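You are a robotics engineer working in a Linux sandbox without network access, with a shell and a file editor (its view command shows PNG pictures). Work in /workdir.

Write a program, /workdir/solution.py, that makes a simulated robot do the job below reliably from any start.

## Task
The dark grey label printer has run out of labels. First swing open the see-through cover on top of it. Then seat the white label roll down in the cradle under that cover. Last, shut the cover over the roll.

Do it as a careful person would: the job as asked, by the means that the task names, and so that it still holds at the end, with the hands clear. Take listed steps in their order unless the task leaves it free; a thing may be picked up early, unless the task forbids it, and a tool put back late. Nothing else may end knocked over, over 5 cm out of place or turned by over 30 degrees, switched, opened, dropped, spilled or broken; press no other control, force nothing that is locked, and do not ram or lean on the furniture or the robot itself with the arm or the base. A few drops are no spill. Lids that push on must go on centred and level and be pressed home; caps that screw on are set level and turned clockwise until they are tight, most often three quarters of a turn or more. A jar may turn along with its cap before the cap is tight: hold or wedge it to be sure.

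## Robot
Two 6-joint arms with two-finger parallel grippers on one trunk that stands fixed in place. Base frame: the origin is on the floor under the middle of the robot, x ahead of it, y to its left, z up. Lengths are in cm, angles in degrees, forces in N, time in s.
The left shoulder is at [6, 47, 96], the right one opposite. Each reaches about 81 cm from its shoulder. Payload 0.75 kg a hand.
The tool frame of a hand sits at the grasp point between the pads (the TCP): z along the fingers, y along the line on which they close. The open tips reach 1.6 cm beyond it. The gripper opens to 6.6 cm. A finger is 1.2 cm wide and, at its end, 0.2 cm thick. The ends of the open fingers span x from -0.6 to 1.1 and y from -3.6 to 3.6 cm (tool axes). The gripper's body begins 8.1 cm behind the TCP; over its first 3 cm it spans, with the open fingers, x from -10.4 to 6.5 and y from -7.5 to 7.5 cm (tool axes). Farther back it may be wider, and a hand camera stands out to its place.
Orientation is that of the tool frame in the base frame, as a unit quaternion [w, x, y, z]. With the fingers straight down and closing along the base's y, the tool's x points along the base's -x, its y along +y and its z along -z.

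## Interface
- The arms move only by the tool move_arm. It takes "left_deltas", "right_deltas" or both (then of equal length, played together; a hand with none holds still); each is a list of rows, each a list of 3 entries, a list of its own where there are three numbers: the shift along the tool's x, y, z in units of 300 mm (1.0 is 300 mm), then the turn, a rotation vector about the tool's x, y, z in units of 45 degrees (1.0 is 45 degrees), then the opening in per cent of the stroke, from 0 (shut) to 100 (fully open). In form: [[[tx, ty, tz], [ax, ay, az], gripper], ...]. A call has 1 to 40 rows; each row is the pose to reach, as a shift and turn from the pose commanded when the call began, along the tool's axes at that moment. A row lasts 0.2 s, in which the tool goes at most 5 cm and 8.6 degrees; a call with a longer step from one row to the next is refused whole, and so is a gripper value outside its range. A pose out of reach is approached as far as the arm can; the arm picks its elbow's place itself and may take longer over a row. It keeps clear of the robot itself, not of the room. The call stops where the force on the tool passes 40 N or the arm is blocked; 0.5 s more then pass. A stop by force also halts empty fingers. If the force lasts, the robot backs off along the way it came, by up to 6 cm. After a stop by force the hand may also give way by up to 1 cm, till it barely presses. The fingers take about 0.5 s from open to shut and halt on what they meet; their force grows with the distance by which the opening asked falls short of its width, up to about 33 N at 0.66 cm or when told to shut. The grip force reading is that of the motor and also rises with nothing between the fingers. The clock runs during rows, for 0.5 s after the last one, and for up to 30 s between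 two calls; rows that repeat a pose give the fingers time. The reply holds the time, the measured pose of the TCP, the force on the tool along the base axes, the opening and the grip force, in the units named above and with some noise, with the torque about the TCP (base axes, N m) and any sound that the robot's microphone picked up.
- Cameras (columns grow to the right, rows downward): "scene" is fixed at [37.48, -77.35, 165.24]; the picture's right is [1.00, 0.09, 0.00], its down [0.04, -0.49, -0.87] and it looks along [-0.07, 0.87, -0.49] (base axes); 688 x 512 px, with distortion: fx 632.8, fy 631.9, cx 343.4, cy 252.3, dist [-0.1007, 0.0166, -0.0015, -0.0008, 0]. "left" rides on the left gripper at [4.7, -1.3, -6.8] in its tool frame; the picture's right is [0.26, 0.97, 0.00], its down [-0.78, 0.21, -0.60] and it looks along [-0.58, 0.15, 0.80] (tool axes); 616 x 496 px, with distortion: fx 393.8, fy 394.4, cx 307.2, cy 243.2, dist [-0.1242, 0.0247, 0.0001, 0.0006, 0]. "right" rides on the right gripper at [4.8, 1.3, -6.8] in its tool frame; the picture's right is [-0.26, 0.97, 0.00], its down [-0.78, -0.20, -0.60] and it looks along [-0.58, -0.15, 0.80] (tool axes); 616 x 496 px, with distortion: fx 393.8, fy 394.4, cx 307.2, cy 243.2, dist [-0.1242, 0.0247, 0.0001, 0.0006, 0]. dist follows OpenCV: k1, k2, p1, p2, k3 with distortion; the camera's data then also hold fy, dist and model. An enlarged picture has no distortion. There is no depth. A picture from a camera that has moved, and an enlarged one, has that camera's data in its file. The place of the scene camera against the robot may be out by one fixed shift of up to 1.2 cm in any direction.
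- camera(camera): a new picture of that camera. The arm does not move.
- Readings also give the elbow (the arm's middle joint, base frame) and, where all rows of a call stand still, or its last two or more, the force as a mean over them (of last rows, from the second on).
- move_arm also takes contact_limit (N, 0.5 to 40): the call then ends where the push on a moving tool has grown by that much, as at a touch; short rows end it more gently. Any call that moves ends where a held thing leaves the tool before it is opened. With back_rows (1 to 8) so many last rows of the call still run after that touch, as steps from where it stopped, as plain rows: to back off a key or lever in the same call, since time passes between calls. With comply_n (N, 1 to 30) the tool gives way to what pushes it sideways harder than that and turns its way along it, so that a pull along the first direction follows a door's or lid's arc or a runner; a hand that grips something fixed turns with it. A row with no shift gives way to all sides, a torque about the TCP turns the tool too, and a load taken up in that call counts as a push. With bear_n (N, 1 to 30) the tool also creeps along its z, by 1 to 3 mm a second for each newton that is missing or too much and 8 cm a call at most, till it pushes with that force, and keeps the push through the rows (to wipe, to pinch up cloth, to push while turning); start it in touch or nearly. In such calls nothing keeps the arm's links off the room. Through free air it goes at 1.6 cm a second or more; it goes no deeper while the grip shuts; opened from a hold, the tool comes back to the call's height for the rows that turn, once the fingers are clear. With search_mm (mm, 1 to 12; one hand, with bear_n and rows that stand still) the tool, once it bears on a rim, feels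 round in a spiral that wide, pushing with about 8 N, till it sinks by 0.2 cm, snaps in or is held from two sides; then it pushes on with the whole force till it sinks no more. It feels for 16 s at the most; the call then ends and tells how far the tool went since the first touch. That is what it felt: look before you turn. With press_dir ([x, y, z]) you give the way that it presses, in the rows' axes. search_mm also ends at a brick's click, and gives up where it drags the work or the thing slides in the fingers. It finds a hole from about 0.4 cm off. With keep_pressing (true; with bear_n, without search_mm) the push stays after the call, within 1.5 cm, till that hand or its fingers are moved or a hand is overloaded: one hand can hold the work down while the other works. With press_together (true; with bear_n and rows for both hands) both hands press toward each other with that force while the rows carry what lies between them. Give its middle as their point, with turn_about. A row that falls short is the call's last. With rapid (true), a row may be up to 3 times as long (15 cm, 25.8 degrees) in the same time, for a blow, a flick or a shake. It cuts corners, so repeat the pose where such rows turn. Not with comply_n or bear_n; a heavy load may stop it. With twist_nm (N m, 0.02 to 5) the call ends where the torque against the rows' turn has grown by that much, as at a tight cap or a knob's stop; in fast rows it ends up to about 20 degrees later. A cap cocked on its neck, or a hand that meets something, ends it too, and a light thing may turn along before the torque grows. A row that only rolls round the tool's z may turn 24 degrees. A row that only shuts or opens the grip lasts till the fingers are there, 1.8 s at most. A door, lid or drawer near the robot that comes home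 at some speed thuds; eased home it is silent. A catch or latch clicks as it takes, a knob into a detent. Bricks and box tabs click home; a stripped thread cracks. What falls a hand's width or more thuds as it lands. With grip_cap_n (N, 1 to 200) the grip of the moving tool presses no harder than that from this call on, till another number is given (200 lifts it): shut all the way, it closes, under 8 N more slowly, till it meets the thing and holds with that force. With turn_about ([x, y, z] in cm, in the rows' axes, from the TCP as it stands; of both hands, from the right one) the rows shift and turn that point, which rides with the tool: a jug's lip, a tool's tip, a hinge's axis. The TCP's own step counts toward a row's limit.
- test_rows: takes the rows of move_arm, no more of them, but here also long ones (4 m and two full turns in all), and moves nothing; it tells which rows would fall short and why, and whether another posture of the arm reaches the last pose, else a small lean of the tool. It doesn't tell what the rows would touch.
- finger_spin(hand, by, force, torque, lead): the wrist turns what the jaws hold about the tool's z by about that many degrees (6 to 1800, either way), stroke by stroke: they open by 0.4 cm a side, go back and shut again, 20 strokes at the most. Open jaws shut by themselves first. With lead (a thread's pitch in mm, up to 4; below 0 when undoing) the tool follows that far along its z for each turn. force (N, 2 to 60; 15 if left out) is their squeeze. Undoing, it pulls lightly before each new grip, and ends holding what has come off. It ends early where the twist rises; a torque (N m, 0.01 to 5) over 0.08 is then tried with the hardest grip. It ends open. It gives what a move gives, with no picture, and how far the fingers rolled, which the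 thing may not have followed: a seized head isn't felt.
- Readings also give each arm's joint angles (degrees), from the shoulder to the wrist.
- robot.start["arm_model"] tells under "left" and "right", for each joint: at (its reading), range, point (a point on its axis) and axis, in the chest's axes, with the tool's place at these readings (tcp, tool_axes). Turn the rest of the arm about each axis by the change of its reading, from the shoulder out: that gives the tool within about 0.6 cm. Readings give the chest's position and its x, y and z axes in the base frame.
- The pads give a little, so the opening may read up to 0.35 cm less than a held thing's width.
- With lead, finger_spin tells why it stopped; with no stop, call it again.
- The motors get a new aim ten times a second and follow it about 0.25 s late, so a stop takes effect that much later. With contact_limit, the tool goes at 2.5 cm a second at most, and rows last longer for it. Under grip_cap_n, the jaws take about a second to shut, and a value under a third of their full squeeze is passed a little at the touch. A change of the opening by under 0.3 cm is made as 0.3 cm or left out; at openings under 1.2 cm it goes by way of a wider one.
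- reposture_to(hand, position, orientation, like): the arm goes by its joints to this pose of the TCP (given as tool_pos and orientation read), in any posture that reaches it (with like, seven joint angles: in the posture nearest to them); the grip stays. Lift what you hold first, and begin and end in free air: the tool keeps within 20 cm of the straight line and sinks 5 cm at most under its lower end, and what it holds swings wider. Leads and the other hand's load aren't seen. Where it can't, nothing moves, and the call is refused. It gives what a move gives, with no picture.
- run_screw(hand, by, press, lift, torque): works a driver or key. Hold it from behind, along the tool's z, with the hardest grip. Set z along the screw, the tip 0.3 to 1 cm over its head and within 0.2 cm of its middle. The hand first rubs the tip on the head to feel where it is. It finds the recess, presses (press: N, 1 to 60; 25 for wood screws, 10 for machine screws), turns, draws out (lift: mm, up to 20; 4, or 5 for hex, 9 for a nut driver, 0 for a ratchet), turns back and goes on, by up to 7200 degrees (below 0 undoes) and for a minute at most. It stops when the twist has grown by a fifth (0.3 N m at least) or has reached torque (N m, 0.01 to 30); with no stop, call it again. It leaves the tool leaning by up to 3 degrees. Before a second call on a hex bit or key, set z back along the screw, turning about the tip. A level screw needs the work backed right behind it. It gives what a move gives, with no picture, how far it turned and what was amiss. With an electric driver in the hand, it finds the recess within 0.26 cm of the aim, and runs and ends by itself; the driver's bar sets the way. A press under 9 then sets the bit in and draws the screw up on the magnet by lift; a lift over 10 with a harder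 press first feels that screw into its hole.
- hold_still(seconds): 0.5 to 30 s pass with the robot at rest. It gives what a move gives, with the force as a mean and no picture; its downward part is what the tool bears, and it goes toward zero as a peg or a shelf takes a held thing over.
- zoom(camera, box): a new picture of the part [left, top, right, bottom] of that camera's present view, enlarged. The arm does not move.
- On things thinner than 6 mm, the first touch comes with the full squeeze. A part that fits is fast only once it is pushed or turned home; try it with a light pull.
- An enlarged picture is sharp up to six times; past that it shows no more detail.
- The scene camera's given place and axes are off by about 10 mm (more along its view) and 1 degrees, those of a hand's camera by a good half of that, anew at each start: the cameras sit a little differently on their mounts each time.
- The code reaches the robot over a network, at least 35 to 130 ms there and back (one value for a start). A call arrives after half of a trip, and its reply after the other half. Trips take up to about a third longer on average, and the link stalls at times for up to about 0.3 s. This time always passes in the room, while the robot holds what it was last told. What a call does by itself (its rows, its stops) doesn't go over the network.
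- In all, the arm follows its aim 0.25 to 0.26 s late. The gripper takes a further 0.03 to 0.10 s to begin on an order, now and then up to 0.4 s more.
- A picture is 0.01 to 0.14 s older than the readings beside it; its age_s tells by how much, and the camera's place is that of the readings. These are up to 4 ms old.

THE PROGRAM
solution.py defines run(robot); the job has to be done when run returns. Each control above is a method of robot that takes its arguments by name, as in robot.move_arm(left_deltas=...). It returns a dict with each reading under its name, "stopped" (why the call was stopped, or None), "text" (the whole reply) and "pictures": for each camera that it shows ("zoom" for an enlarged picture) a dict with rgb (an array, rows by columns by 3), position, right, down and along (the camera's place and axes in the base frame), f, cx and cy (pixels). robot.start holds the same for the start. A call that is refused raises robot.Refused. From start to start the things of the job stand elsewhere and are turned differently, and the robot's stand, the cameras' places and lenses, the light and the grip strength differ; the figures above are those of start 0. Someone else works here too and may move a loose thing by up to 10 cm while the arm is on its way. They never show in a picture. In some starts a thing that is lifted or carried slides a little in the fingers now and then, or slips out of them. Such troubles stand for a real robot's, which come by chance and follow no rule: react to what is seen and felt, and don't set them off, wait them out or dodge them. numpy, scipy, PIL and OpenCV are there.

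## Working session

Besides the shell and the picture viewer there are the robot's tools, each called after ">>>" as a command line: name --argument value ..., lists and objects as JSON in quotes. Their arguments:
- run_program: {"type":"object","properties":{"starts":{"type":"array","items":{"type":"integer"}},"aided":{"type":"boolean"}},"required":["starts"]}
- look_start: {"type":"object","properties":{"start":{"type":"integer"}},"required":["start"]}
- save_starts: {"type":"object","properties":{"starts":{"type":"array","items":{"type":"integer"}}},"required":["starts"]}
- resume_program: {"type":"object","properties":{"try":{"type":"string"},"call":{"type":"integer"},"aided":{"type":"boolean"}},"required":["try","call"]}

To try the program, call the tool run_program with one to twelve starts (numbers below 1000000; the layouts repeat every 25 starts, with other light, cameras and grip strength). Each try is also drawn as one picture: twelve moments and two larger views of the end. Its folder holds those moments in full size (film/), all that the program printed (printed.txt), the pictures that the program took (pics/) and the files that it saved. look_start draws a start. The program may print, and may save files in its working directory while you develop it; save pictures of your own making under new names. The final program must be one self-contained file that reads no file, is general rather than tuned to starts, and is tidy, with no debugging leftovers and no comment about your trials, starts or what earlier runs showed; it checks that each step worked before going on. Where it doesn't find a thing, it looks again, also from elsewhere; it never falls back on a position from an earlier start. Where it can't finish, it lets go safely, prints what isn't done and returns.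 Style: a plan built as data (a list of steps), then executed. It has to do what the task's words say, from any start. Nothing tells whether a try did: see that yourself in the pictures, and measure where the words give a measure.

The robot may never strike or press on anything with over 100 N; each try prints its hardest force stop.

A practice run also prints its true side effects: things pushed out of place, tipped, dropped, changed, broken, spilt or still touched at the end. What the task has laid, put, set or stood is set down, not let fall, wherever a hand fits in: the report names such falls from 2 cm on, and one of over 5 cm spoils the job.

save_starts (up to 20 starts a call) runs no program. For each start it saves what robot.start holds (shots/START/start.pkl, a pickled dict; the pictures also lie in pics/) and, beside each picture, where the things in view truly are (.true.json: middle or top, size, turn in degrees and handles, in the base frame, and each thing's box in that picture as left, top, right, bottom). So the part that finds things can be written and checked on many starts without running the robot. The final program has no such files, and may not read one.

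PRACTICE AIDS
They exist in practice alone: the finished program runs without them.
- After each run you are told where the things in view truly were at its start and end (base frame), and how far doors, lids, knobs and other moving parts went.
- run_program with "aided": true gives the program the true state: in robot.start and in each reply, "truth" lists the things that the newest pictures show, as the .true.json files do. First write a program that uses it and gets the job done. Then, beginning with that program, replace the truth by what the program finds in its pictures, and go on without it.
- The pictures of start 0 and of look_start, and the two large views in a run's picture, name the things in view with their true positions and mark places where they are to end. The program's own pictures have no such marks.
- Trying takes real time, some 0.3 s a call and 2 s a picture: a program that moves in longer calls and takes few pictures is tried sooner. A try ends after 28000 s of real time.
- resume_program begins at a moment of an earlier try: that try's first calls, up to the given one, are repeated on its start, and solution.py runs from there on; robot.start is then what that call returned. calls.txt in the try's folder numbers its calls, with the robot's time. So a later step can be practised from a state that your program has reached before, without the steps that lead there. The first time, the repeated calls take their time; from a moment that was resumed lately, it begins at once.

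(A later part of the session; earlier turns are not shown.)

```bash
cd /workdir/dev && cat geo.py vis.py models.py
```

```text
import collections
import copy
import functools
import itertools

import cv2
import numpy as np
from scipy.optimize import least_squares
from scipy.spatial import ConvexHull
from scipy.spatial.transform import Rotation

X, Y, Z = np.eye(3)


# ---------------------------------------------------------------- geometry

def unit(v):
    v = np.asarray(v, float)
    return v / np.linalg.norm(v, axis=-1, keepdims=True)


def pose(place=(0, 0, 0), axes=np.eye(3)):
    T = np.eye(4)
    T[:3, :3], T[:3, 3] = axes, place
    return T


def turn(degrees, about=(0, 0, 0)):
    """The turn by a rotation vector (degrees) about a point."""
    R = cv2.Rodrigues(np.radians(np.asarray(degrees, float)))[0]
    return pose(about - R @ about, R)


def nudge(step, about=(0, 0, 0)):
    """The small move given by a turn (degrees) about a point and a shift."""
    return pose(step[3:]) @ turn(step[:3], about)


def turn_of(T):
    return Rotation.from_matrix(T[:3, :3]).as_rotvec(degrees=True)


def inv(T):
    return pose(-T[:3, :3].T @ T[:3, 3], T[:3, :3].T)


def apply(T, points):
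    return np.asarray(points, float) @ T[:3, :3].T + T[:3, 3]


def aim(place, z, y):
    """The pose at a place with the given z axis and its y axis as near to y as can be."""
    z = unit(z)
    y = unit(np.asarray(y, float) - z * np.dot(y, z))
    return pose(place, np.column_stack([np.cross(y, z), y, z]))


def heading(yaw, down=0.0):
    yaw, down = np.radians([yaw, down])
    return np.array([np.cos(yaw) * np.cos(down), np.sin(yaw) * np.cos(down), -np.sin(down)])


def gap(A, B):
    """Distance (cm) and angle (degrees) between two poses."""
    return np.linalg.norm(A[:3, 3] - B[:3, 3]), np.linalg.norm(turn_of(inv(A) @ B))


def blend(A, B, share):
    axes = A[:3, :3] @ turn(share * turn_of(inv(A) @ B))[:3, :3]
    return pose(A[:3, 3] + share * (B[:3, 3] - A[:3, 3]), axes)


def between(last, goals, step, bend):
    """Poses from the last one through the goals, at most a step (cm) and a bend (degrees) apart."""
    poses = []
    for goal in goals:
        distance, angle = gap(last, goal)
        count = max(1, int(np.ceil(max(distance / step, angle / bend))))
        poses += [blend(last, goal, (i + 1) / count) for i in range(count)]
        last = goal
    return poses


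def angle_between(a, b):
    return np.degrees(np.arccos(np.clip(np.dot(unit(a), unit(b)), -1, 1)))


def bearing(v):
    return np.degrees(np.arctan2(v[1], v[0]))


def upright(T, about=(0, 0, 0)):
    """The pose with its z axis set plumb, turned about one of its points."""
    return pose(apply(T, about)) @ turn(bearing(T[:3, 0]) * Z) @ pose(np.negative(about))
from geo import *

# ---------------------------------------------------------------- shapes

WOOD, DARK, WHITE, GREEN, GLASS, CORE, ROBOT = KINDS = range(7)


class Part:
    """A convex piece of a thing, with the kind of surface it shows."""

    def __init__(self, kind, points, traced=True):
        self.kind, self.traced = kind, traced
        hull = ConvexHull(points)
        face = np.repeat(np.arange(len(hull.simplices)), 3)
        other = hull.neighbors.ravel()
        ends = hull.points[hull.simplices[:, [[1, 2], [0, 2], [0, 1]]].reshape(-1, 2)]
        self.corners = hull.points[hull.vertices]
        self.edges = ends[face < other]
        self.sides = hull.equations[np.c_[face, other][face < other]]
        self.planes = np.unique(hull.equations.round(5), axis=0)

    def moved(self, T):
        part = copy.copy(self)
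        part.corners, part.edges = apply(T, self.corners), apply(T, self.edges)
        part.sides, part.planes = self.sides @ inv(T), self.planes @ inv(T)
        return part

    def outline(self, eye, spacing):
        """Points on the outline seen from the eye, and the outward direction at each."""
        facing = self.sides @ np.append(eye, 1) > 0
        a, b = self.edges[facing[:, 0] != facing[:, 1]].transpose(1, 0, 2)
        spans = np.linalg.norm(unit(a - eye) - unit(b - eye), axis=1)
        stops = np.cumsum(spans)
        at = np.arange(spacing / 2, spans.sum(), spacing)
        i = np.searchsorted(stops, at)
        points = b[i] + (a[i] - b[i]) * ((stops[i] - at) / spans[i])[:, None]
        out = unit(np.cross(a[i] - eye, b[i] - eye))
        out *= np.sign(np.sum(out * (points - self.corners.mean(0)), axis=1))[:, None]
        return points, out

    def hit(self, eye, points):
        """Where each ray from the eye enters the part (1 at the point; inf for a miss)."""
        slope = (points - eye) @ self.planes[:, :3].T
        t = -(self.planes @ np.append(eye, 1)) / np.where(abs(slope) < 1e-9, 1e-9, slope)
        enter = np.where(slope <= -1e-9, t, 0).max(1, initial=0)
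        return np.where(enter < np.where(slope > -1e-9, t, np.inf).min(1), enter, np.inf)

    def distance(self, points):
        """About how far each point is outside the part."""
        return (points @ self.planes[:, :3].T + self.planes[:, 3]).max(-1)


def box(xs, ys, zs, rounding=0.0):
    corners = np.array([[x, y, z] for x in xs for y in ys for z in zs], float)
    if not rounding:
        return corners
    octant = unit([[1, 0, 0], [0, 1, 0], [0, 0, 1], [2, 1, 0], [1, 2, 0],
                   [2, 0, 1], [1, 0, 2], [0, 2, 1], [0, 1, 2]])
    signs = np.sign(corners - corners.mean(0))
    return (corners[:, None] + rounding * signs[:, None] * (octant - 1)).reshape(-1, 3)


def lathe(profile, at=(0, 0), sides=24):
    """A round solid about an upright axis, from (radius, height) pairs."""
    a = np.linspace(0, 2 * np.pi, sides, endpoint=False)
    return np.vstack([np.c_[at[0] + r * np.cos(a), at[1] + r * np.sin(a), np.full(sides, z)]
                      for r, z in profile])


def placed(parts, T):
    return [part.moved(T) for part in parts]


def middle_of(parts):
    corners = np.vstack([part.corners for part in parts])
    return (corners.min(0) + corners.max(0)) / 2


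# ---------------------------------------------------------------- pictures

# For a surface in front of another: the mix of red, green and blue that is higher in front.
CONTRAST = {
    (DARK, WOOD): (-1.0, 0.0, 0.8), (DARK, WHITE): (-0.3, -0.3, -0.3),
    (GLASS, WOOD): (-1.0, 0.0, 0.9), (GLASS, WHITE): (-0.6, -0.3, 0.0),
    (WHITE, WOOD): (-0.3, 0.2, 0.8), (WHITE, DARK): (0.3, 0.3, 0.3),
    (WHITE, GLASS): (0.3, 0.3, 0.3), (WHITE, ROBOT): (0.3, 0.3, 0.3),
    (GREEN, DARK): (-0.4, 1.0, -0.6), (CORE, WHITE): (-0.1, -0.3, -0.6),
    (ROBOT, WOOD): (-0.7, -0.3, 0.0),
}


def ramp(value, low, high):
    return np.clip((value - low) / (high - low), 0, 1)


def camera_pose(picture):
    return aim(picture["position"], picture["along"], picture["down"])


class View:
    """A picture with its lens, the pose of its camera and the things known to be in its way."""

    def __init__(self, picture, at=None, others=()):
        self.smooth = cv2.GaussianBlur(np.asarray(picture["rgb"], np.float32), (0, 0), 1.0)
        self.size = np.array(self.smooth.shape[1::-1])
        self.focal = np.array([picture["f"], picture.get("fy", picture["f"])], float)
        self.middle = np.array([picture["cx"], picture["cy"]], float)
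        self.dist = np.array(picture.get("dist", np.zeros(5)), float)
        self.pose = camera_pose(picture) if at is None else at
        self.others = list(others)

    def likeness(self):
        """How much each pixel looks like each kind of surface, judged against the bench's wood."""
        r, g, b = np.moveaxis(np.log(self.smooth + 8), 2, 0)
        tones = np.stack([r - b, g - (r + b) / 2, g])
        bench = (tones[0] > 0.35) & (abs(tones[1]) < 0.17) & (g > 3.9)
        usual = np.median(tones[:, bench], axis=1) if bench.mean() > 0.03 else np.array([0.62, 0.05, 4.75])
        warm, green, bright = tones - usual[:, None, None]
        untinted = ramp(-abs(green), -0.25, -0.12)
        grey = ramp(-warm, 0.15, 0.4) * untinted
        white = grey * ramp(bright, -0.15, 0.2)
        maps = {WOOD: untinted - grey, DARK: grey - white, WHITE: white, GREEN: ramp(green, 0.2, 0.4),
                GLASS: grey - 0.5 * white, CORE: 1 - white, ROBOT: ramp(-bright, 0.2, 0.6)}
        return np.stack([maps[kind] for kind in KINDS])

    @property
    def eye(self):
        return self.pose[:3, 3]

    def project(self, points):
        local = apply(inv(self.pose), points)
        depth = np.maximum(local[..., 2], 1e-3)
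        x, y = np.clip(local[..., 0] / depth, -1.4, 1.4), np.clip(local[..., 1] / depth, -1.4, 1.4)
        k1, k2, p1, p2, k3 = self.dist
        r = x * x + y * y
        gain = 1 + r * (k1 + r * (k2 + r * k3))
        bent = np.stack([x * gain + 2 * p1 * x * y + p2 * (r + 2 * x * x),
                         y * gain + 2 * p2 * x * y + p1 * (r + 2 * y * y)], axis=-1)
        return bent * self.focal + self.middle

    def shows(self, pixels, margin=2):
        return np.all((pixels >= margin) & (pixels < self.size - 1 - margin), axis=-1)

    def sample(self, kinds, points):
        """The likeness to these kinds at the points, and 0 outside the picture."""
        pixels = self.project(points)
        u, v = np.moveaxis(np.clip(pixels + 0.5, 0, self.size - 1).astype(int), -1, 0)
        return self.likeness[kinds, v, u] * self.shows(pixels, 0)


class Outline:
    """The visible edges of a shape in a view, as points with the surfaces on their two sides."""

    def __init__(self, view, parts, others=(), margin=3):
        everything = [*parts, *others, *view.others]
        rows = []
        for part in (part for part in parts if part.traced):
            points, out = part.outline(view.eye, 5 / view.focal[0])
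            inside = view.shows(view.project(points), margin)
            points, out = points[inside], out[inside]
            aside = 2 * out * np.linalg.norm(points - view.eye, axis=1)[:, None] / view.focal[0]
            behind, nearest = np.full(len(points), WOOD), np.full(len(points), np.inf)
            free = np.ones(len(points), bool)
            for other in (other for other in everything if other is not part):
                at = other.hit(view.eye, points + aside)
                free &= np.minimum(at, other.hit(view.eye, points - aside)) > 1 - 8 / view.focal[0]
                behind, nearest = np.where(at < nearest, other.kind, behind), np.minimum(at, nearest)
            free &= np.array([(part.kind, kind) in CONTRAST for kind in behind], bool)
            rows.append((points[free], out[free], np.full(free.sum(), part.kind), behind[free]))
        self.view = view
        self.points, self.out, self.front, self.behind = map(np.concatenate, zip(*rows))

    def score(self, moves, depths=(0.25, 0.7, 1.5)):
        """For each move of the shape, how well the surfaces on both sides of its outline match."""
        if len(self.points) < 10:
            return np.zeros(len(moves))
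        pair = self.front * len(KINDS) + self.behind
        take = np.unique(np.linspace(0, len(pair) - 1, 150).astype(int))
        weight = np.bincount(pair)[pair[take]] ** -0.3
        across = self.out[take] * np.resize(depths, len(take))[:, None]
        score = 0
        for side in (-1, 1):
            points = (self.points[take] + side * across) @ moves[:, :3, :3].transpose(0, 2, 1) + moves[:, None, :3, 3]
            score += side * (self.view.sample(self.behind[take], points) - self.view.sample(self.front[take], points))
        return score @ weight / (2 * weight.sum())

    def find_edges(self, reach):
        """Looks across the outline for the strongest matching edge; gives offsets, normals, hits."""
        view = self.view
        pixels = view.project(self.points)
        along = unit(view.project(self.points + 0.01 * np.cross(self.out, unit(self.points - view.eye))) - pixels)
        normal = np.c_[along[:, 1], -along[:, 0]]
        normal *= np.sign(np.sum(normal * (view.project(self.points + 0.01 * self.out) - pixels), 1))[:, None]
        steps = np.arange(-reach - 2, reach + 2.1, 0.5)
        mix = np.array([CONTRAST[pair] for pair in zip(self.front, self.behind)], np.float32)
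        profile = 0
        for side in (-1.5, 0, 1.5):
            grid = ((pixels + side * along)[:, None] + steps[:, None] * normal[:, None]).astype(np.float32)
            colours = cv2.remap(view.smooth, grid, None, cv2.INTER_LINEAR, borderMode=cv2.BORDER_REPLICATE)
            profile += np.einsum("nsc,nc->ns", colours, mix) / 3
        drop, steps = profile[:, :-4] - profile[:, 4:], steps[2:-2]
        peak = (drop[:, 1:-1] >= drop[:, :-2]) & (drop[:, 1:-1] > drop[:, 2:])
        merit = np.where(peak, drop[:, 1:-1], 0) * np.exp(-0.7 * (steps[1:-1] / reach) ** 2)
        best, n = merit.argmax(1) + 1, np.arange(len(pixels))
        before, top, after = drop[n, best - 1], drop[n, best], drop[n, best + 1]
        offset = steps[best] + 0.25 * (before - after) / np.minimum(before - 2 * top + after, -1e-6)
        return offset, normal, (merit.max(1) > 0) & (top > 4)


def search(view, parts, T, spread, others=(), tries=2000):
    """The pose near T that matches the view best, and its score.

    The spread gives the likely turns about and shifts along the shape's own axes."""
    about = middle_of(parts)
    outline = Outline(view, placed(parts, T), others, margin=-60)
    random = np.random.default_rng(0)
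    steps = random.normal(size=(tries, 6))
    for i in range(9):
        moves = np.tile(np.eye(4), (len(steps), 1, 1))
        moves[:, :3, :3] = Rotation.from_rotvec((steps * spread)[:, :3], degrees=True).as_matrix()
        moves[:, :3, 3] = (steps * spread)[:, 3:] + about - moves[:, :3, :3] @ about
        score = outline.score(T @ moves @ inv(T)) - 0.004 * np.sum(steps ** 2, axis=1)
        order = np.argsort(-score)[:tries // 80]
        near = np.repeat(steps[order], 24, axis=0)
        steps = np.vstack([steps[order], near + random.normal(size=near.shape) * 0.4 * 0.72 ** i])
    return T @ moves[order[0]], score[order[0]]


def refine(views, parts, T, spread, others=(), anchor=None, about=None, reaches=(10, 6, 4, 3, 2)):
    """Lays the shape's outline on the edges in the views, staying within about the spread of the anchor.

    Gives the pose and the share of the outline that lies on edges."""
    anchor = T if anchor is None else anchor
    about = middle_of(parts) if about is None else about
    firmness = np.maximum(spread, 1e-3) ** -2.0
    for reach in reaches:
        slopes, misses, count = [], [], 0
        for view in views:
            outline = Outline(view, placed(parts, T), others)
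            if len(outline.points):
                offsets, normals, found = outline.find_edges(reach)
                points, now = outline.points, view.project(outline.points)
                slope = np.stack([np.sum((view.project(points + 1e-3 * axis) - now) * normals, 1) / 1e-3
                                  for axis in T[:3, :3].T], axis=1)
                slopes.append(np.c_[np.radians(np.cross(apply(inv(T), points) - about, slope)), slope][found])
                misses.append(offsets[found])
                count += len(found)
        if sum(map(len, misses)) < 12:
            return T, 0.0
        slopes, misses = np.vstack(slopes), np.concatenate(misses)
        strayed = np.r_[turn_of(inv(anchor) @ T), about - apply(inv(T) @ anchor, about)]
        step = np.zeros(6)
        for _ in range(12):
            weighted = slopes.T * 0.25 / (1 + ((misses - slopes @ step) / (0.3 * reach)) ** 2)
            step = np.linalg.solve(weighted @ slopes + np.diag(firmness), weighted @ misses - firmness * strayed)
        T = T @ nudge(step, about)
    allowed = 1.0 + 0.025 * np.linalg.norm(slopes[:, 3:], axis=1)
    return T, np.sum(abs(misses - slopes @ step) < allowed) / count


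def best_fit(view, parts, guesses, spread, enough, **options):
    """Refines one guess after another till the share that fits is enough; gives the best pose and its share."""
    best = None, -1.0
    for guess in guesses:
        best = max(best, refine([view], parts, guess, spread, **options), key=lambda row: row[1])
        if best[1] > enough:
            break
    return best


def scattered(T, spread, count):
    """The pose itself, then poses strewn about it."""
    steps = np.random.default_rng(0).normal(size=(count, 6)) * spread
    return [T] + [T @ nudge(step) for step in steps]


def fit(view, parts, T, spread, others=()):
    """Searches for the shape near T and refines it; gives the pose and the share that fits."""
    found, score = search(view, parts, T, spread, others)
    found, share = refine([view], parts, found, spread, others, anchor=T)
    return found, share if score > 0.2 else 0.0
from vis import *

# ---------------------------------------------------------------- the things' shapes

# The printer's frame: the origin in the middle of the top's back edge, y to its front, z up.
CHEEK_TOP = 3.9
BODY = [
    Part(DARK, box((-8.5, 8.5), (0, 14.5), (-7.88, 0), 0.43)),
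    Part(DARK, box((-8.5, 8.5), (13.5, 17), (-7.88, 0), 0.25)),
    Part(WHITE, box((0.3, 8.1), (9.1, 16.9), (0, 0.03))),  # the dial's scale
    Part(WHITE, box((-5, 5), (17, 23.48), (-5.62, -5.42))),  # the tray
    Part(GREEN, lathe([(1.07, 0), (1.07, 0.62), (0.92, 0.78)], (-4.5, 13.5))),  # the button
    Part(DARK, lathe([(1.3, 0), (1.3, 2.6)], (4.2, 13), 12), traced=False),  # the dial
    Part(DARK, box((-4.88, -4.2), (1.0, 8.5), (0, CHEEK_TOP), 0.15)),  # the cradle's cheeks
    Part(DARK, box((4.2, 4.88), (1.0, 8.5), (0, CHEEK_TOP), 0.15)),
]
COVER = [
    Part(GLASS, box((-5.45, 5.45), (0.03, 9.54), (6.72, 7.02))),
    Part(GLASS, box((-5.45, 5.45), (9.24, 9.54), (1.52, 7.02))),
    Part(DARK, box((-1.46, 1.46), (9.6, 11.16), (5.5, 6.06), 0.15)),  # the tab
    Part(DARK, box((-5.45, -5.15), (0.04, 0.9), (0.1, 6.72))),  # the hinge's posts
    Part(DARK, box((5.15, 5.45), (0.04, 0.9), (0.1, 6.72))),
]
HINGE = np.array([0, 0, 0.5])
PRINTER_HEIGHT = 8.5  # of its top over the bench

# The roll's frame: the origin in its middle, x along its axis.
ROLL_RADIUS, ROLL_HALF = 3.1, 4.0
PAPER, NEAR_FACE, NEAR_CORE, FAR_CORE = placed([
    Part(WHITE, lathe([(3.09, -ROLL_HALF), (3.09, ROLL_HALF)], sides=48)),
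    Part(WHITE, lathe([(3.09, -ROLL_HALF), (3.09, 0.01 - ROLL_HALF)], sides=48)),
    Part(CORE, lathe([(1.24, -ROLL_HALF), (1.24, -ROLL_HALF - 0.01)], sides=36)),
    Part(CORE, lathe([(1.24, ROLL_HALF), (1.24, ROLL_HALF + 0.01)], sides=36)),
], turn(90 * Y))
ROLL, ROLL_END = [PAPER, NEAR_CORE, FAR_CORE], [NEAR_FACE, NEAR_CORE]
SEAT = np.array([0, 4.8, ROLL_RADIUS])  # the seated roll's middle in the printer's frame

STROKE = 6.6


def swing(angle):
    """The cover's move from shut to this angle, in the printer's frame."""
    return turn(angle * X, HINGE)


def printer_parts(angle):
    return BODY + placed(COVER, swing(angle))


def finger_ends(width):
    """The corners at the tip and at the root of one finger's blade, in the tool's frame."""
    half = width / 2
    return box((-0.15, 0.85), (half, half + 0.19), (1.6,)), box((-2.25, 2.0), (half + 0.58, half + 2.75), (-4.2,))


def finger_parts(width):
    """The two fingers' blades and their roots, in the tool's frame."""
    blade = np.vstack(finger_ends(width))
    root = box((-3.2, 3.0), (width / 2 + 0.3, width / 2 + 2.8), (-8, -4.2), 0.8)
    return [Part(ROBOT, shape * [1, side, 1], traced=shape is blade)
            for shape in (blade, root) for side in (1, -1)]


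def hand_points(width):
    """Points all over the fingers, the gripper's body and the wrist, in the tool's frame."""
    blade = np.linspace(*finger_ends(width), 7).reshape(-1, 3)
    return np.vstack([
        blade, blade * [1, -1, 1],
        box((-2, 0, 2), np.linspace(-7.5, 7.5, 7), (-8.1, -11)),
        box(np.linspace(-10.4, 6.5, 7), (-2.5, 2.5), (-8.1, -12)), box((4, 6.5), (-3.3, 2), (-6.5,)),
        lathe([(4.5, z) for z in range(-14, -25, -3)], sides=8),
    ])
```

```bash
cd /workdir/dev && cat see.py arm.py
```

```text
from models import *

# ---------------------------------------------------------------- finding things

WORK_AREA = (22, 64), (-30, 66)  # the part of the bench that the arm can work on
BENCH_GUESS = 90.0
STILL = np.eye(4)[None]

# How far a pose may be off: turns about and shifts along the thing's own axes.
ON_BENCH = np.array([1.5, 1.5, 8.0, 3.0, 3.0, 1.5])
UNCALIBRATED = np.array([4.0, 4.0, 4.0, 2.0, 2.0, 2.0])
SHOVED = np.array([0.0, 0.0, 10.0, 5.0, 5.0, 0.0])
ROLL_NEAR = np.array([0.0, 3.0, 8.0, 1.0, 1.0, 0.5])
ROLL_ABOUT = np.array([0.0, 8.0, 12.0, 2.0, 2.0, 1.0])
IN_FINGERS = np.array([0.0, 10.0, 0.6, 1.0, 0.1, 1.0])


def grid(xs, ys, step, z):
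    return box(np.arange(xs[0], xs[1] + 0.1, step), np.arange(ys[0], ys[1] + 0.1, step), (z,))


def scan_for_printer(view, bench, angle):
    """Looks for the printer all over the work area; gives its pose or None."""
    parts, shifts = printer_parts(angle), np.array([pose(p) for p in grid((-6, 6), (-6, 6), 1.5, 0)])
    best = []
    for place, yaw in itertools.product(grid((30, 58), (-26, 44), 14, bench + PRINTER_HEIGHT), (-25, 0, 25)):
        T = pose(place) @ turn(yaw * Z)
        score = Outline(view, placed(parts, T), margin=-60).score(shifts, depths=(0.8, 1.6))
        best.append((score.max(), shifts[score.argmax()] @ T))
    best.sort(key=lambda row: -row[0])
    T, score = max((search(view, parts, T, ON_BENCH) for _, T in best[:3]), key=lambda row: row[1])
    return refine([view], parts, T, ON_BENCH)[0] if score > 0.45 else None


def cover_angle(view, printer):
    """How far the cover is open, and the share of its outline that fits."""
    guesses = [printer @ swing(angle) for angle in range(0, 91, 3)]
    T, share = best_fit(view, COVER, guesses, [3, 0, 0, 0, 0, 0], 1.0,
                        others=placed(BODY, printer), about=HINGE, reaches=(8, 4, 2))
    return turn_of(inv(printer) @ T)[0], share


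def roll_merit(view, T, share):
    outline = Outline(view, placed(ROLL, T))
    whole = len(PAPER.moved(T).outline(view.eye, 5 / view.focal[0])[0])
    return (outline.score(STILL)[0] + share) * min(1, 1.6 * np.sum(outline.front == WHITE) / whole)


def match_roll(view, guesses, spread):
    """The roll's best pose near the guesses, and its merit: 2 for a full match, less for what is hidden."""
    rated = []
    for guess in guesses:
        T = search(view, ROLL, guess, spread, tries=400)[0]
        T, share = best_fit(view, ROLL, [T, guess], spread, 0.9, reaches=(8, 5, 3, 2))
        rated.append((T, roll_merit(view, T, share)))
    return max(rated, key=lambda row: row[1])


def white_spots(view, level):
    """The places over a level of the work area where something white of the roll's size may be."""
    ball = 2.2 * unit(box((-1, 0, 1), (-1, 0, 1), (-1, 0, 1))[np.arange(27) != 13])
    places = grid(*WORK_AREA, 1.0, level + ROLL_RADIUS)
    merit = view.sample(WHITE, places[:, None] + ball).mean(1)
    merit -= 0.7 * view.sample(WHITE, places[:, None] + 3.2 * ball).mean(1)
    for part in view.others:
        merit[(part.hit(view.eye, places) < 1) | (part.distance(places) < 2)] = 0
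    for _ in range(4):
        if merit.max() > 0.2:
            place = places[merit.argmax()]
            merit[np.linalg.norm(places - place, axis=1) < 6] = 0
            yield place


def resting_poses(place):
    """The roll at a place, lying in each direction or standing."""
    lying = [pose(place) @ turn(yaw * Z) for yaw in range(0, 180, 22)]
    return lying + [pose(place + (ROLL_HALF - ROLL_RADIUS) * Z) @ turn(90 * Y)]
from models import *
from dbg import *

# ---------------------------------------------------------------- the arm

class Trouble(Exception):
    """A step could not be done as planned."""


class Chain:
    """The joints of one arm."""

    def __init__(self, start, side):
        model = start["arm_model"][side]
        chest = aim(start["chest position"], start["chest axes"][2], np.array(start["chest axes"][1], float))
        self.used = [i for i, axis in enumerate(model["axis"]) if np.any(axis)]
        self.rest, self.limits, points, axes = (np.array(model[key], float)[self.used]
                                                for key in ("at", "range", "point", "axis"))
        self.points, self.axes = apply(chest, points), unit(axes) @ chest[:3, :3].T
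        self.tool = chest @ aim(model["tcp"], model["tool_axes"][2], np.array(model["tool_axes"][1], float))

    def forward(self, joints):
        """The tool's pose, and its shift and turn per radian of each joint."""
        T, points, axes = np.eye(4), [], []
        for point, axis, angle in zip(self.points, self.axes, joints - self.rest):
            points.append(apply(T, point))
            axes.append(T[:3, :3] @ axis)
            T = T @ turn(angle * axis, point)
        T = T @ self.tool
        return T, np.vstack([np.cross(axes, T[:3, 3] - points).T, 20 * np.transpose(axes)])

    def pose(self, joints):
        return self.forward(joints)[0]

    def solve(self, goal, joints):
        """The joint angles for a pose, reached from the given ones, and how far they miss it."""
        for _ in range(40):
            T, slopes = self.forward(joints)
            miss = np.r_[goal[:3, 3] - T[:3, 3], 20 * np.radians(turn_of(goal @ inv(T)))]
            if np.linalg.norm(miss) < 0.002:
                break
            step = np.degrees(np.linalg.solve(slopes.T @ slopes + 0.3 * np.eye(6), slopes.T @ miss))
            joints = np.clip(joints + step * min(1, 20 / abs(step).max()), *(self.limits + [3, -3]).T)
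        return joints, np.linalg.norm(miss)

    def posture(self, goal):
        """The joint angles for a pose with the wrist bent forward, or None if it is out of reach."""
        wrist = apply(goal, [0, 0, -20]) - self.points[1]
        swivel = np.degrees(np.arctan2(wrist[1], wrist[0])) * self.axes[0][2]
        for forearm in (0, -80, 80):
            for roll in (0, -110, 110):
                joints, miss = self.solve(goal, np.array([swivel, 15, 70, forearm, 60, roll]))
                if miss < 0.05 and joints[4] > 8:
                    return joints
        return None


class Hand:
    """One arm with its gripper and camera. Poses are true ones: the readings, calibrated."""

    ERROR_SIZES = np.repeat([3.0, 3.0, 0.5, 0.15, 0.7, 4.0], 3)  # joints, tool, foot
    LEAST_TURN = np.array([0.04, 0.12, 0.08, 0.04, 0.04, 0.04])  # that is worth reversing a joint for

    def __init__(self, robot, side):
        self.robot, self.side, self.reply = robot, side, robot.start
        self.chain = Chain(robot.start, side)
        self.command = self.read_pose
        self.opening = STROKE
        self.errors = np.zeros(18)
        self.lags = np.array([[-0.2, -1.5, -0.6, -0.25, -0.3, -0.3], [0.2, 0.5, 0.8, 0.2, 0.1, 0.3]])
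        self.drawn_mount = inv(self.read_pose) @ camera_pose(robot.start["pictures"][side])
        self.mount = self.drawn_mount

    def reading(self, name):
        return np.array(self.reply[f"{self.side}_{name}"], float)

    @property
    def joints(self):
        return self.chain.solve(self.read_pose, self.reading("joint angles")[self.chain.used])[0]

    @property
    def width(self):
        return float(self.reading("gripper_width"))

    @property
    def read_pose(self):
        axes = Rotation.from_quat(np.roll(self.reading("orientation"), -1)).as_matrix()
        return pose(self.reading("tool_pos"), axes)

    @property
    def pose(self):
        return self.calibrated(self.read_pose, self.joints, self.errors)

    def calibrated(self, read_pose, joints, errors):
        bent = self.chain.pose(joints + errors[:6]) @ inv(self.chain.pose(joints))
        return nudge(errors[12:], self.chain.points[1]) @ bent @ read_pose @ nudge(errors[6:12], np.zeros(3))

    def calibrate(self, sightings):
        """Fits the arm's errors to (read pose, joints, camera's pose) triples; gives the largest miss."""
        def misses(errors):
            rows = []
            for read_pose, joints, camera in sightings:
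                T, seen = self.calibrated(read_pose, joints, errors), camera @ inv(self.mount)
                rows.append(np.r_[0.5 * turn_of(seen @ inv(T)), seen[:3, 3] - T[:3, 3]])
            return np.array(rows)

        self.errors = least_squares(lambda e: np.r_[misses(e).ravel() / 0.1, e / self.ERROR_SIZES],
                                    np.zeros(18), loss="soft_l1", x_scale=self.ERROR_SIZES).x
        note("calibration", np.linalg.norm(misses(self.errors), axis=1), self.errors[:6])
        return np.linalg.norm(misses(self.errors), axis=1).max()

    def joints_for(self, goal, near=None):
        """The joint readings at which the tool truly has this pose, or None if it is out of reach."""
        bare = inv(nudge(self.errors[12:], self.chain.points[1])) @ goal @ inv(nudge(self.errors[6:12], np.zeros(3)))
        if near is None:
            joints = self.chain.posture(bare)
        else:
            joints, miss = self.chain.solve(bare, near + self.errors[:6])
            joints = joints if miss < 0.05 else None
        return None if joints is None else joints - self.errors[:6]

    def send(self, commands, openings=()):
        """Leads the commanded pose through the given ones, then the fingers through the given widths."""
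        rows = [(T, self.opening) for T in between(self.command, commands, 4.0, 7.0) + commands[-1:]]
        rows += [(commands[-1], width) for width in openings]
        self.opening = rows[-1][1]
        while rows:
            count = next((i for i, (T, _) in enumerate(rows[:40]) if gap(self.command, T)[1] > 160), 40)
            batch, rows = rows[:count], rows[count:]
            moves = [(inv(self.command) @ T, width) for T, width in batch]
            deltas = [[(D[:3, 3] / 30).tolist(), (turn_of(D) / 45).tolist(), min(100.0, 100 * width / STROKE)]
                      for D, width in moves]
            self.reply = self.robot.move_arm(**{f"{self.side}_deltas": deltas})
            self.command = self.read_pose if self.reply["stopped"] else batch[-1][0]
            if self.reply["stopped"]:
                raise Trouble(self.reply["stopped"])

    def set_fingers(self, *widths):
        self.send([self.command], widths + widths[-1:] * 3)

    def drive(self, path, free=True):
        """Runs through joint readings, leading each joint by the lag that it has in that direction.

        A move through free air also tells these lags anew."""
        last = self.joints
        lag = self.chain.solve(self.command, last)[0] - last
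        way, commands = np.zeros(6), []
        for joints in path:
            moving = abs(joints - last) > self.LEAST_TURN
            way, last = np.where(moving, np.sign(joints - last), way), np.where(moving, joints, last)
            lag = np.select([way < 0, way > 0], self.lags, lag)
            commands.append(self.chain.pose(joints + lag))
        self.send(commands)
        if free:
            short = np.clip(path[-1] - self.joints, -1.5, 1.5)
            self.lags = self.lags + short * abs(way) * np.where(way == [[-1], [1]], 1.0, 0.5)

    def travel(self, goal, room):
        """Goes to a pose by turning all joints evenly, leaning back on the way as far as needed for room."""
        begin, end = self.joints, self.joints_for(goal)
        if end is None:
            raise Trouble("a pose is out of the arm's reach")
        share = np.linspace(0, 1, int(abs(end - begin).max() / 4) + 6)[:, None]
        needed = min(4.0, room(self.pose) - 0.3, room(goal) - 0.3)
        for lean in range(0, 50, 8):
            path = begin + share * (end - begin) - lean * np.sin(np.pi * share) * np.eye(6)[1]
            if all(room(self.calibrated(self.chain.pose(q), q, self.errors)) > needed for q in path):
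                return self.drive(path[1:])
        raise Trouble("there is no free way for the arm")

    def follow(self, goals, step=1.0, free=True):
        """Goes through poses in straight lines."""
        path = [self.joints]
        for goal in between(self.pose, goals, step, 4.0):
            path.append(self.joints_for(goal, path[-1]))
            if path[-1] is None:
                raise Trouble("a pose is out of the arm's reach")
        self.drive(path[1:], free)

    def approach(self, goal, way, within):
        """Comes up to a pose along a way till it is met within limits along the tool's three axes.

        Coming from the same side each time keeps the joints' friction the same."""
        for _ in range(4):
            self.follow([pose(-1.5 * way) @ goal, goal], 0.8)
            miss = abs(apply(inv(goal), self.pose[:3, 3])) / within
            note("  approach", apply(inv(goal), self.pose[:3, 3]), turn_of(inv(goal) @ self.pose))
            if miss.max() < 1:
                return
        if miss.max() > 3:
            raise Trouble("the arm doesn't get where it should")

    def picture(self):
        return self.robot.camera(camera=self.side)["pictures"][self.side]

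    def view(self, picture=None):
        """The view of the hand's camera as the hand stands now."""
        T = self.pose
        return View(picture or self.picture(), T @ self.mount, placed(finger_parts(self.width), T))

    @property
    def sight(self):
        """The line of sight that passes clear of the fingertips, in the tool's frame."""
        return (self.mount @ turn(15 * X))[:3, 2]

    def looking(self, eye, target, side):
        """The tool's pose that puts the camera at the eye and the target in sight."""
        axes = aim(eye, np.subtract(target, eye), side) @ inv(aim(np.zeros(3), self.sight, Y))
        return axes @ pose(-self.mount[:3, 3])

    def facing(self, T, target, distance):
        """The tool's pose with the axes of T that has the target in sight at this distance."""
        return pose(target, T[:3, :3]) @ pose(-distance * self.sight - self.mount[:3, 3])

    def find_mount(self, pictures):
        """Finds where the camera sits on the hand from the open fingers in several of its pictures."""
        mean = dict(pictures[0], rgb=np.mean([picture["rgb"] for picture in pictures], axis=0))
        view, fingers, spread = View(mean, self.drawn_mount), finger_parts(STROKE), np.repeat([0.6, 0.55], 3)
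        guesses = scattered(search(view, fingers[:2], np.eye(4), spread)[0], spread / 4, 40)
        T, share = best_fit(view, fingers, guesses, spread, 0.93, anchor=np.eye(4), reaches=(20, 10, 6, 4, 3, 2))
        note("mount", share, T[:3, 3], turn_of(T))
        if share < 0.7:
            raise Trouble("the fingers can't be made out")
        self.mount = inv(T) @ self.drawn_mount
```

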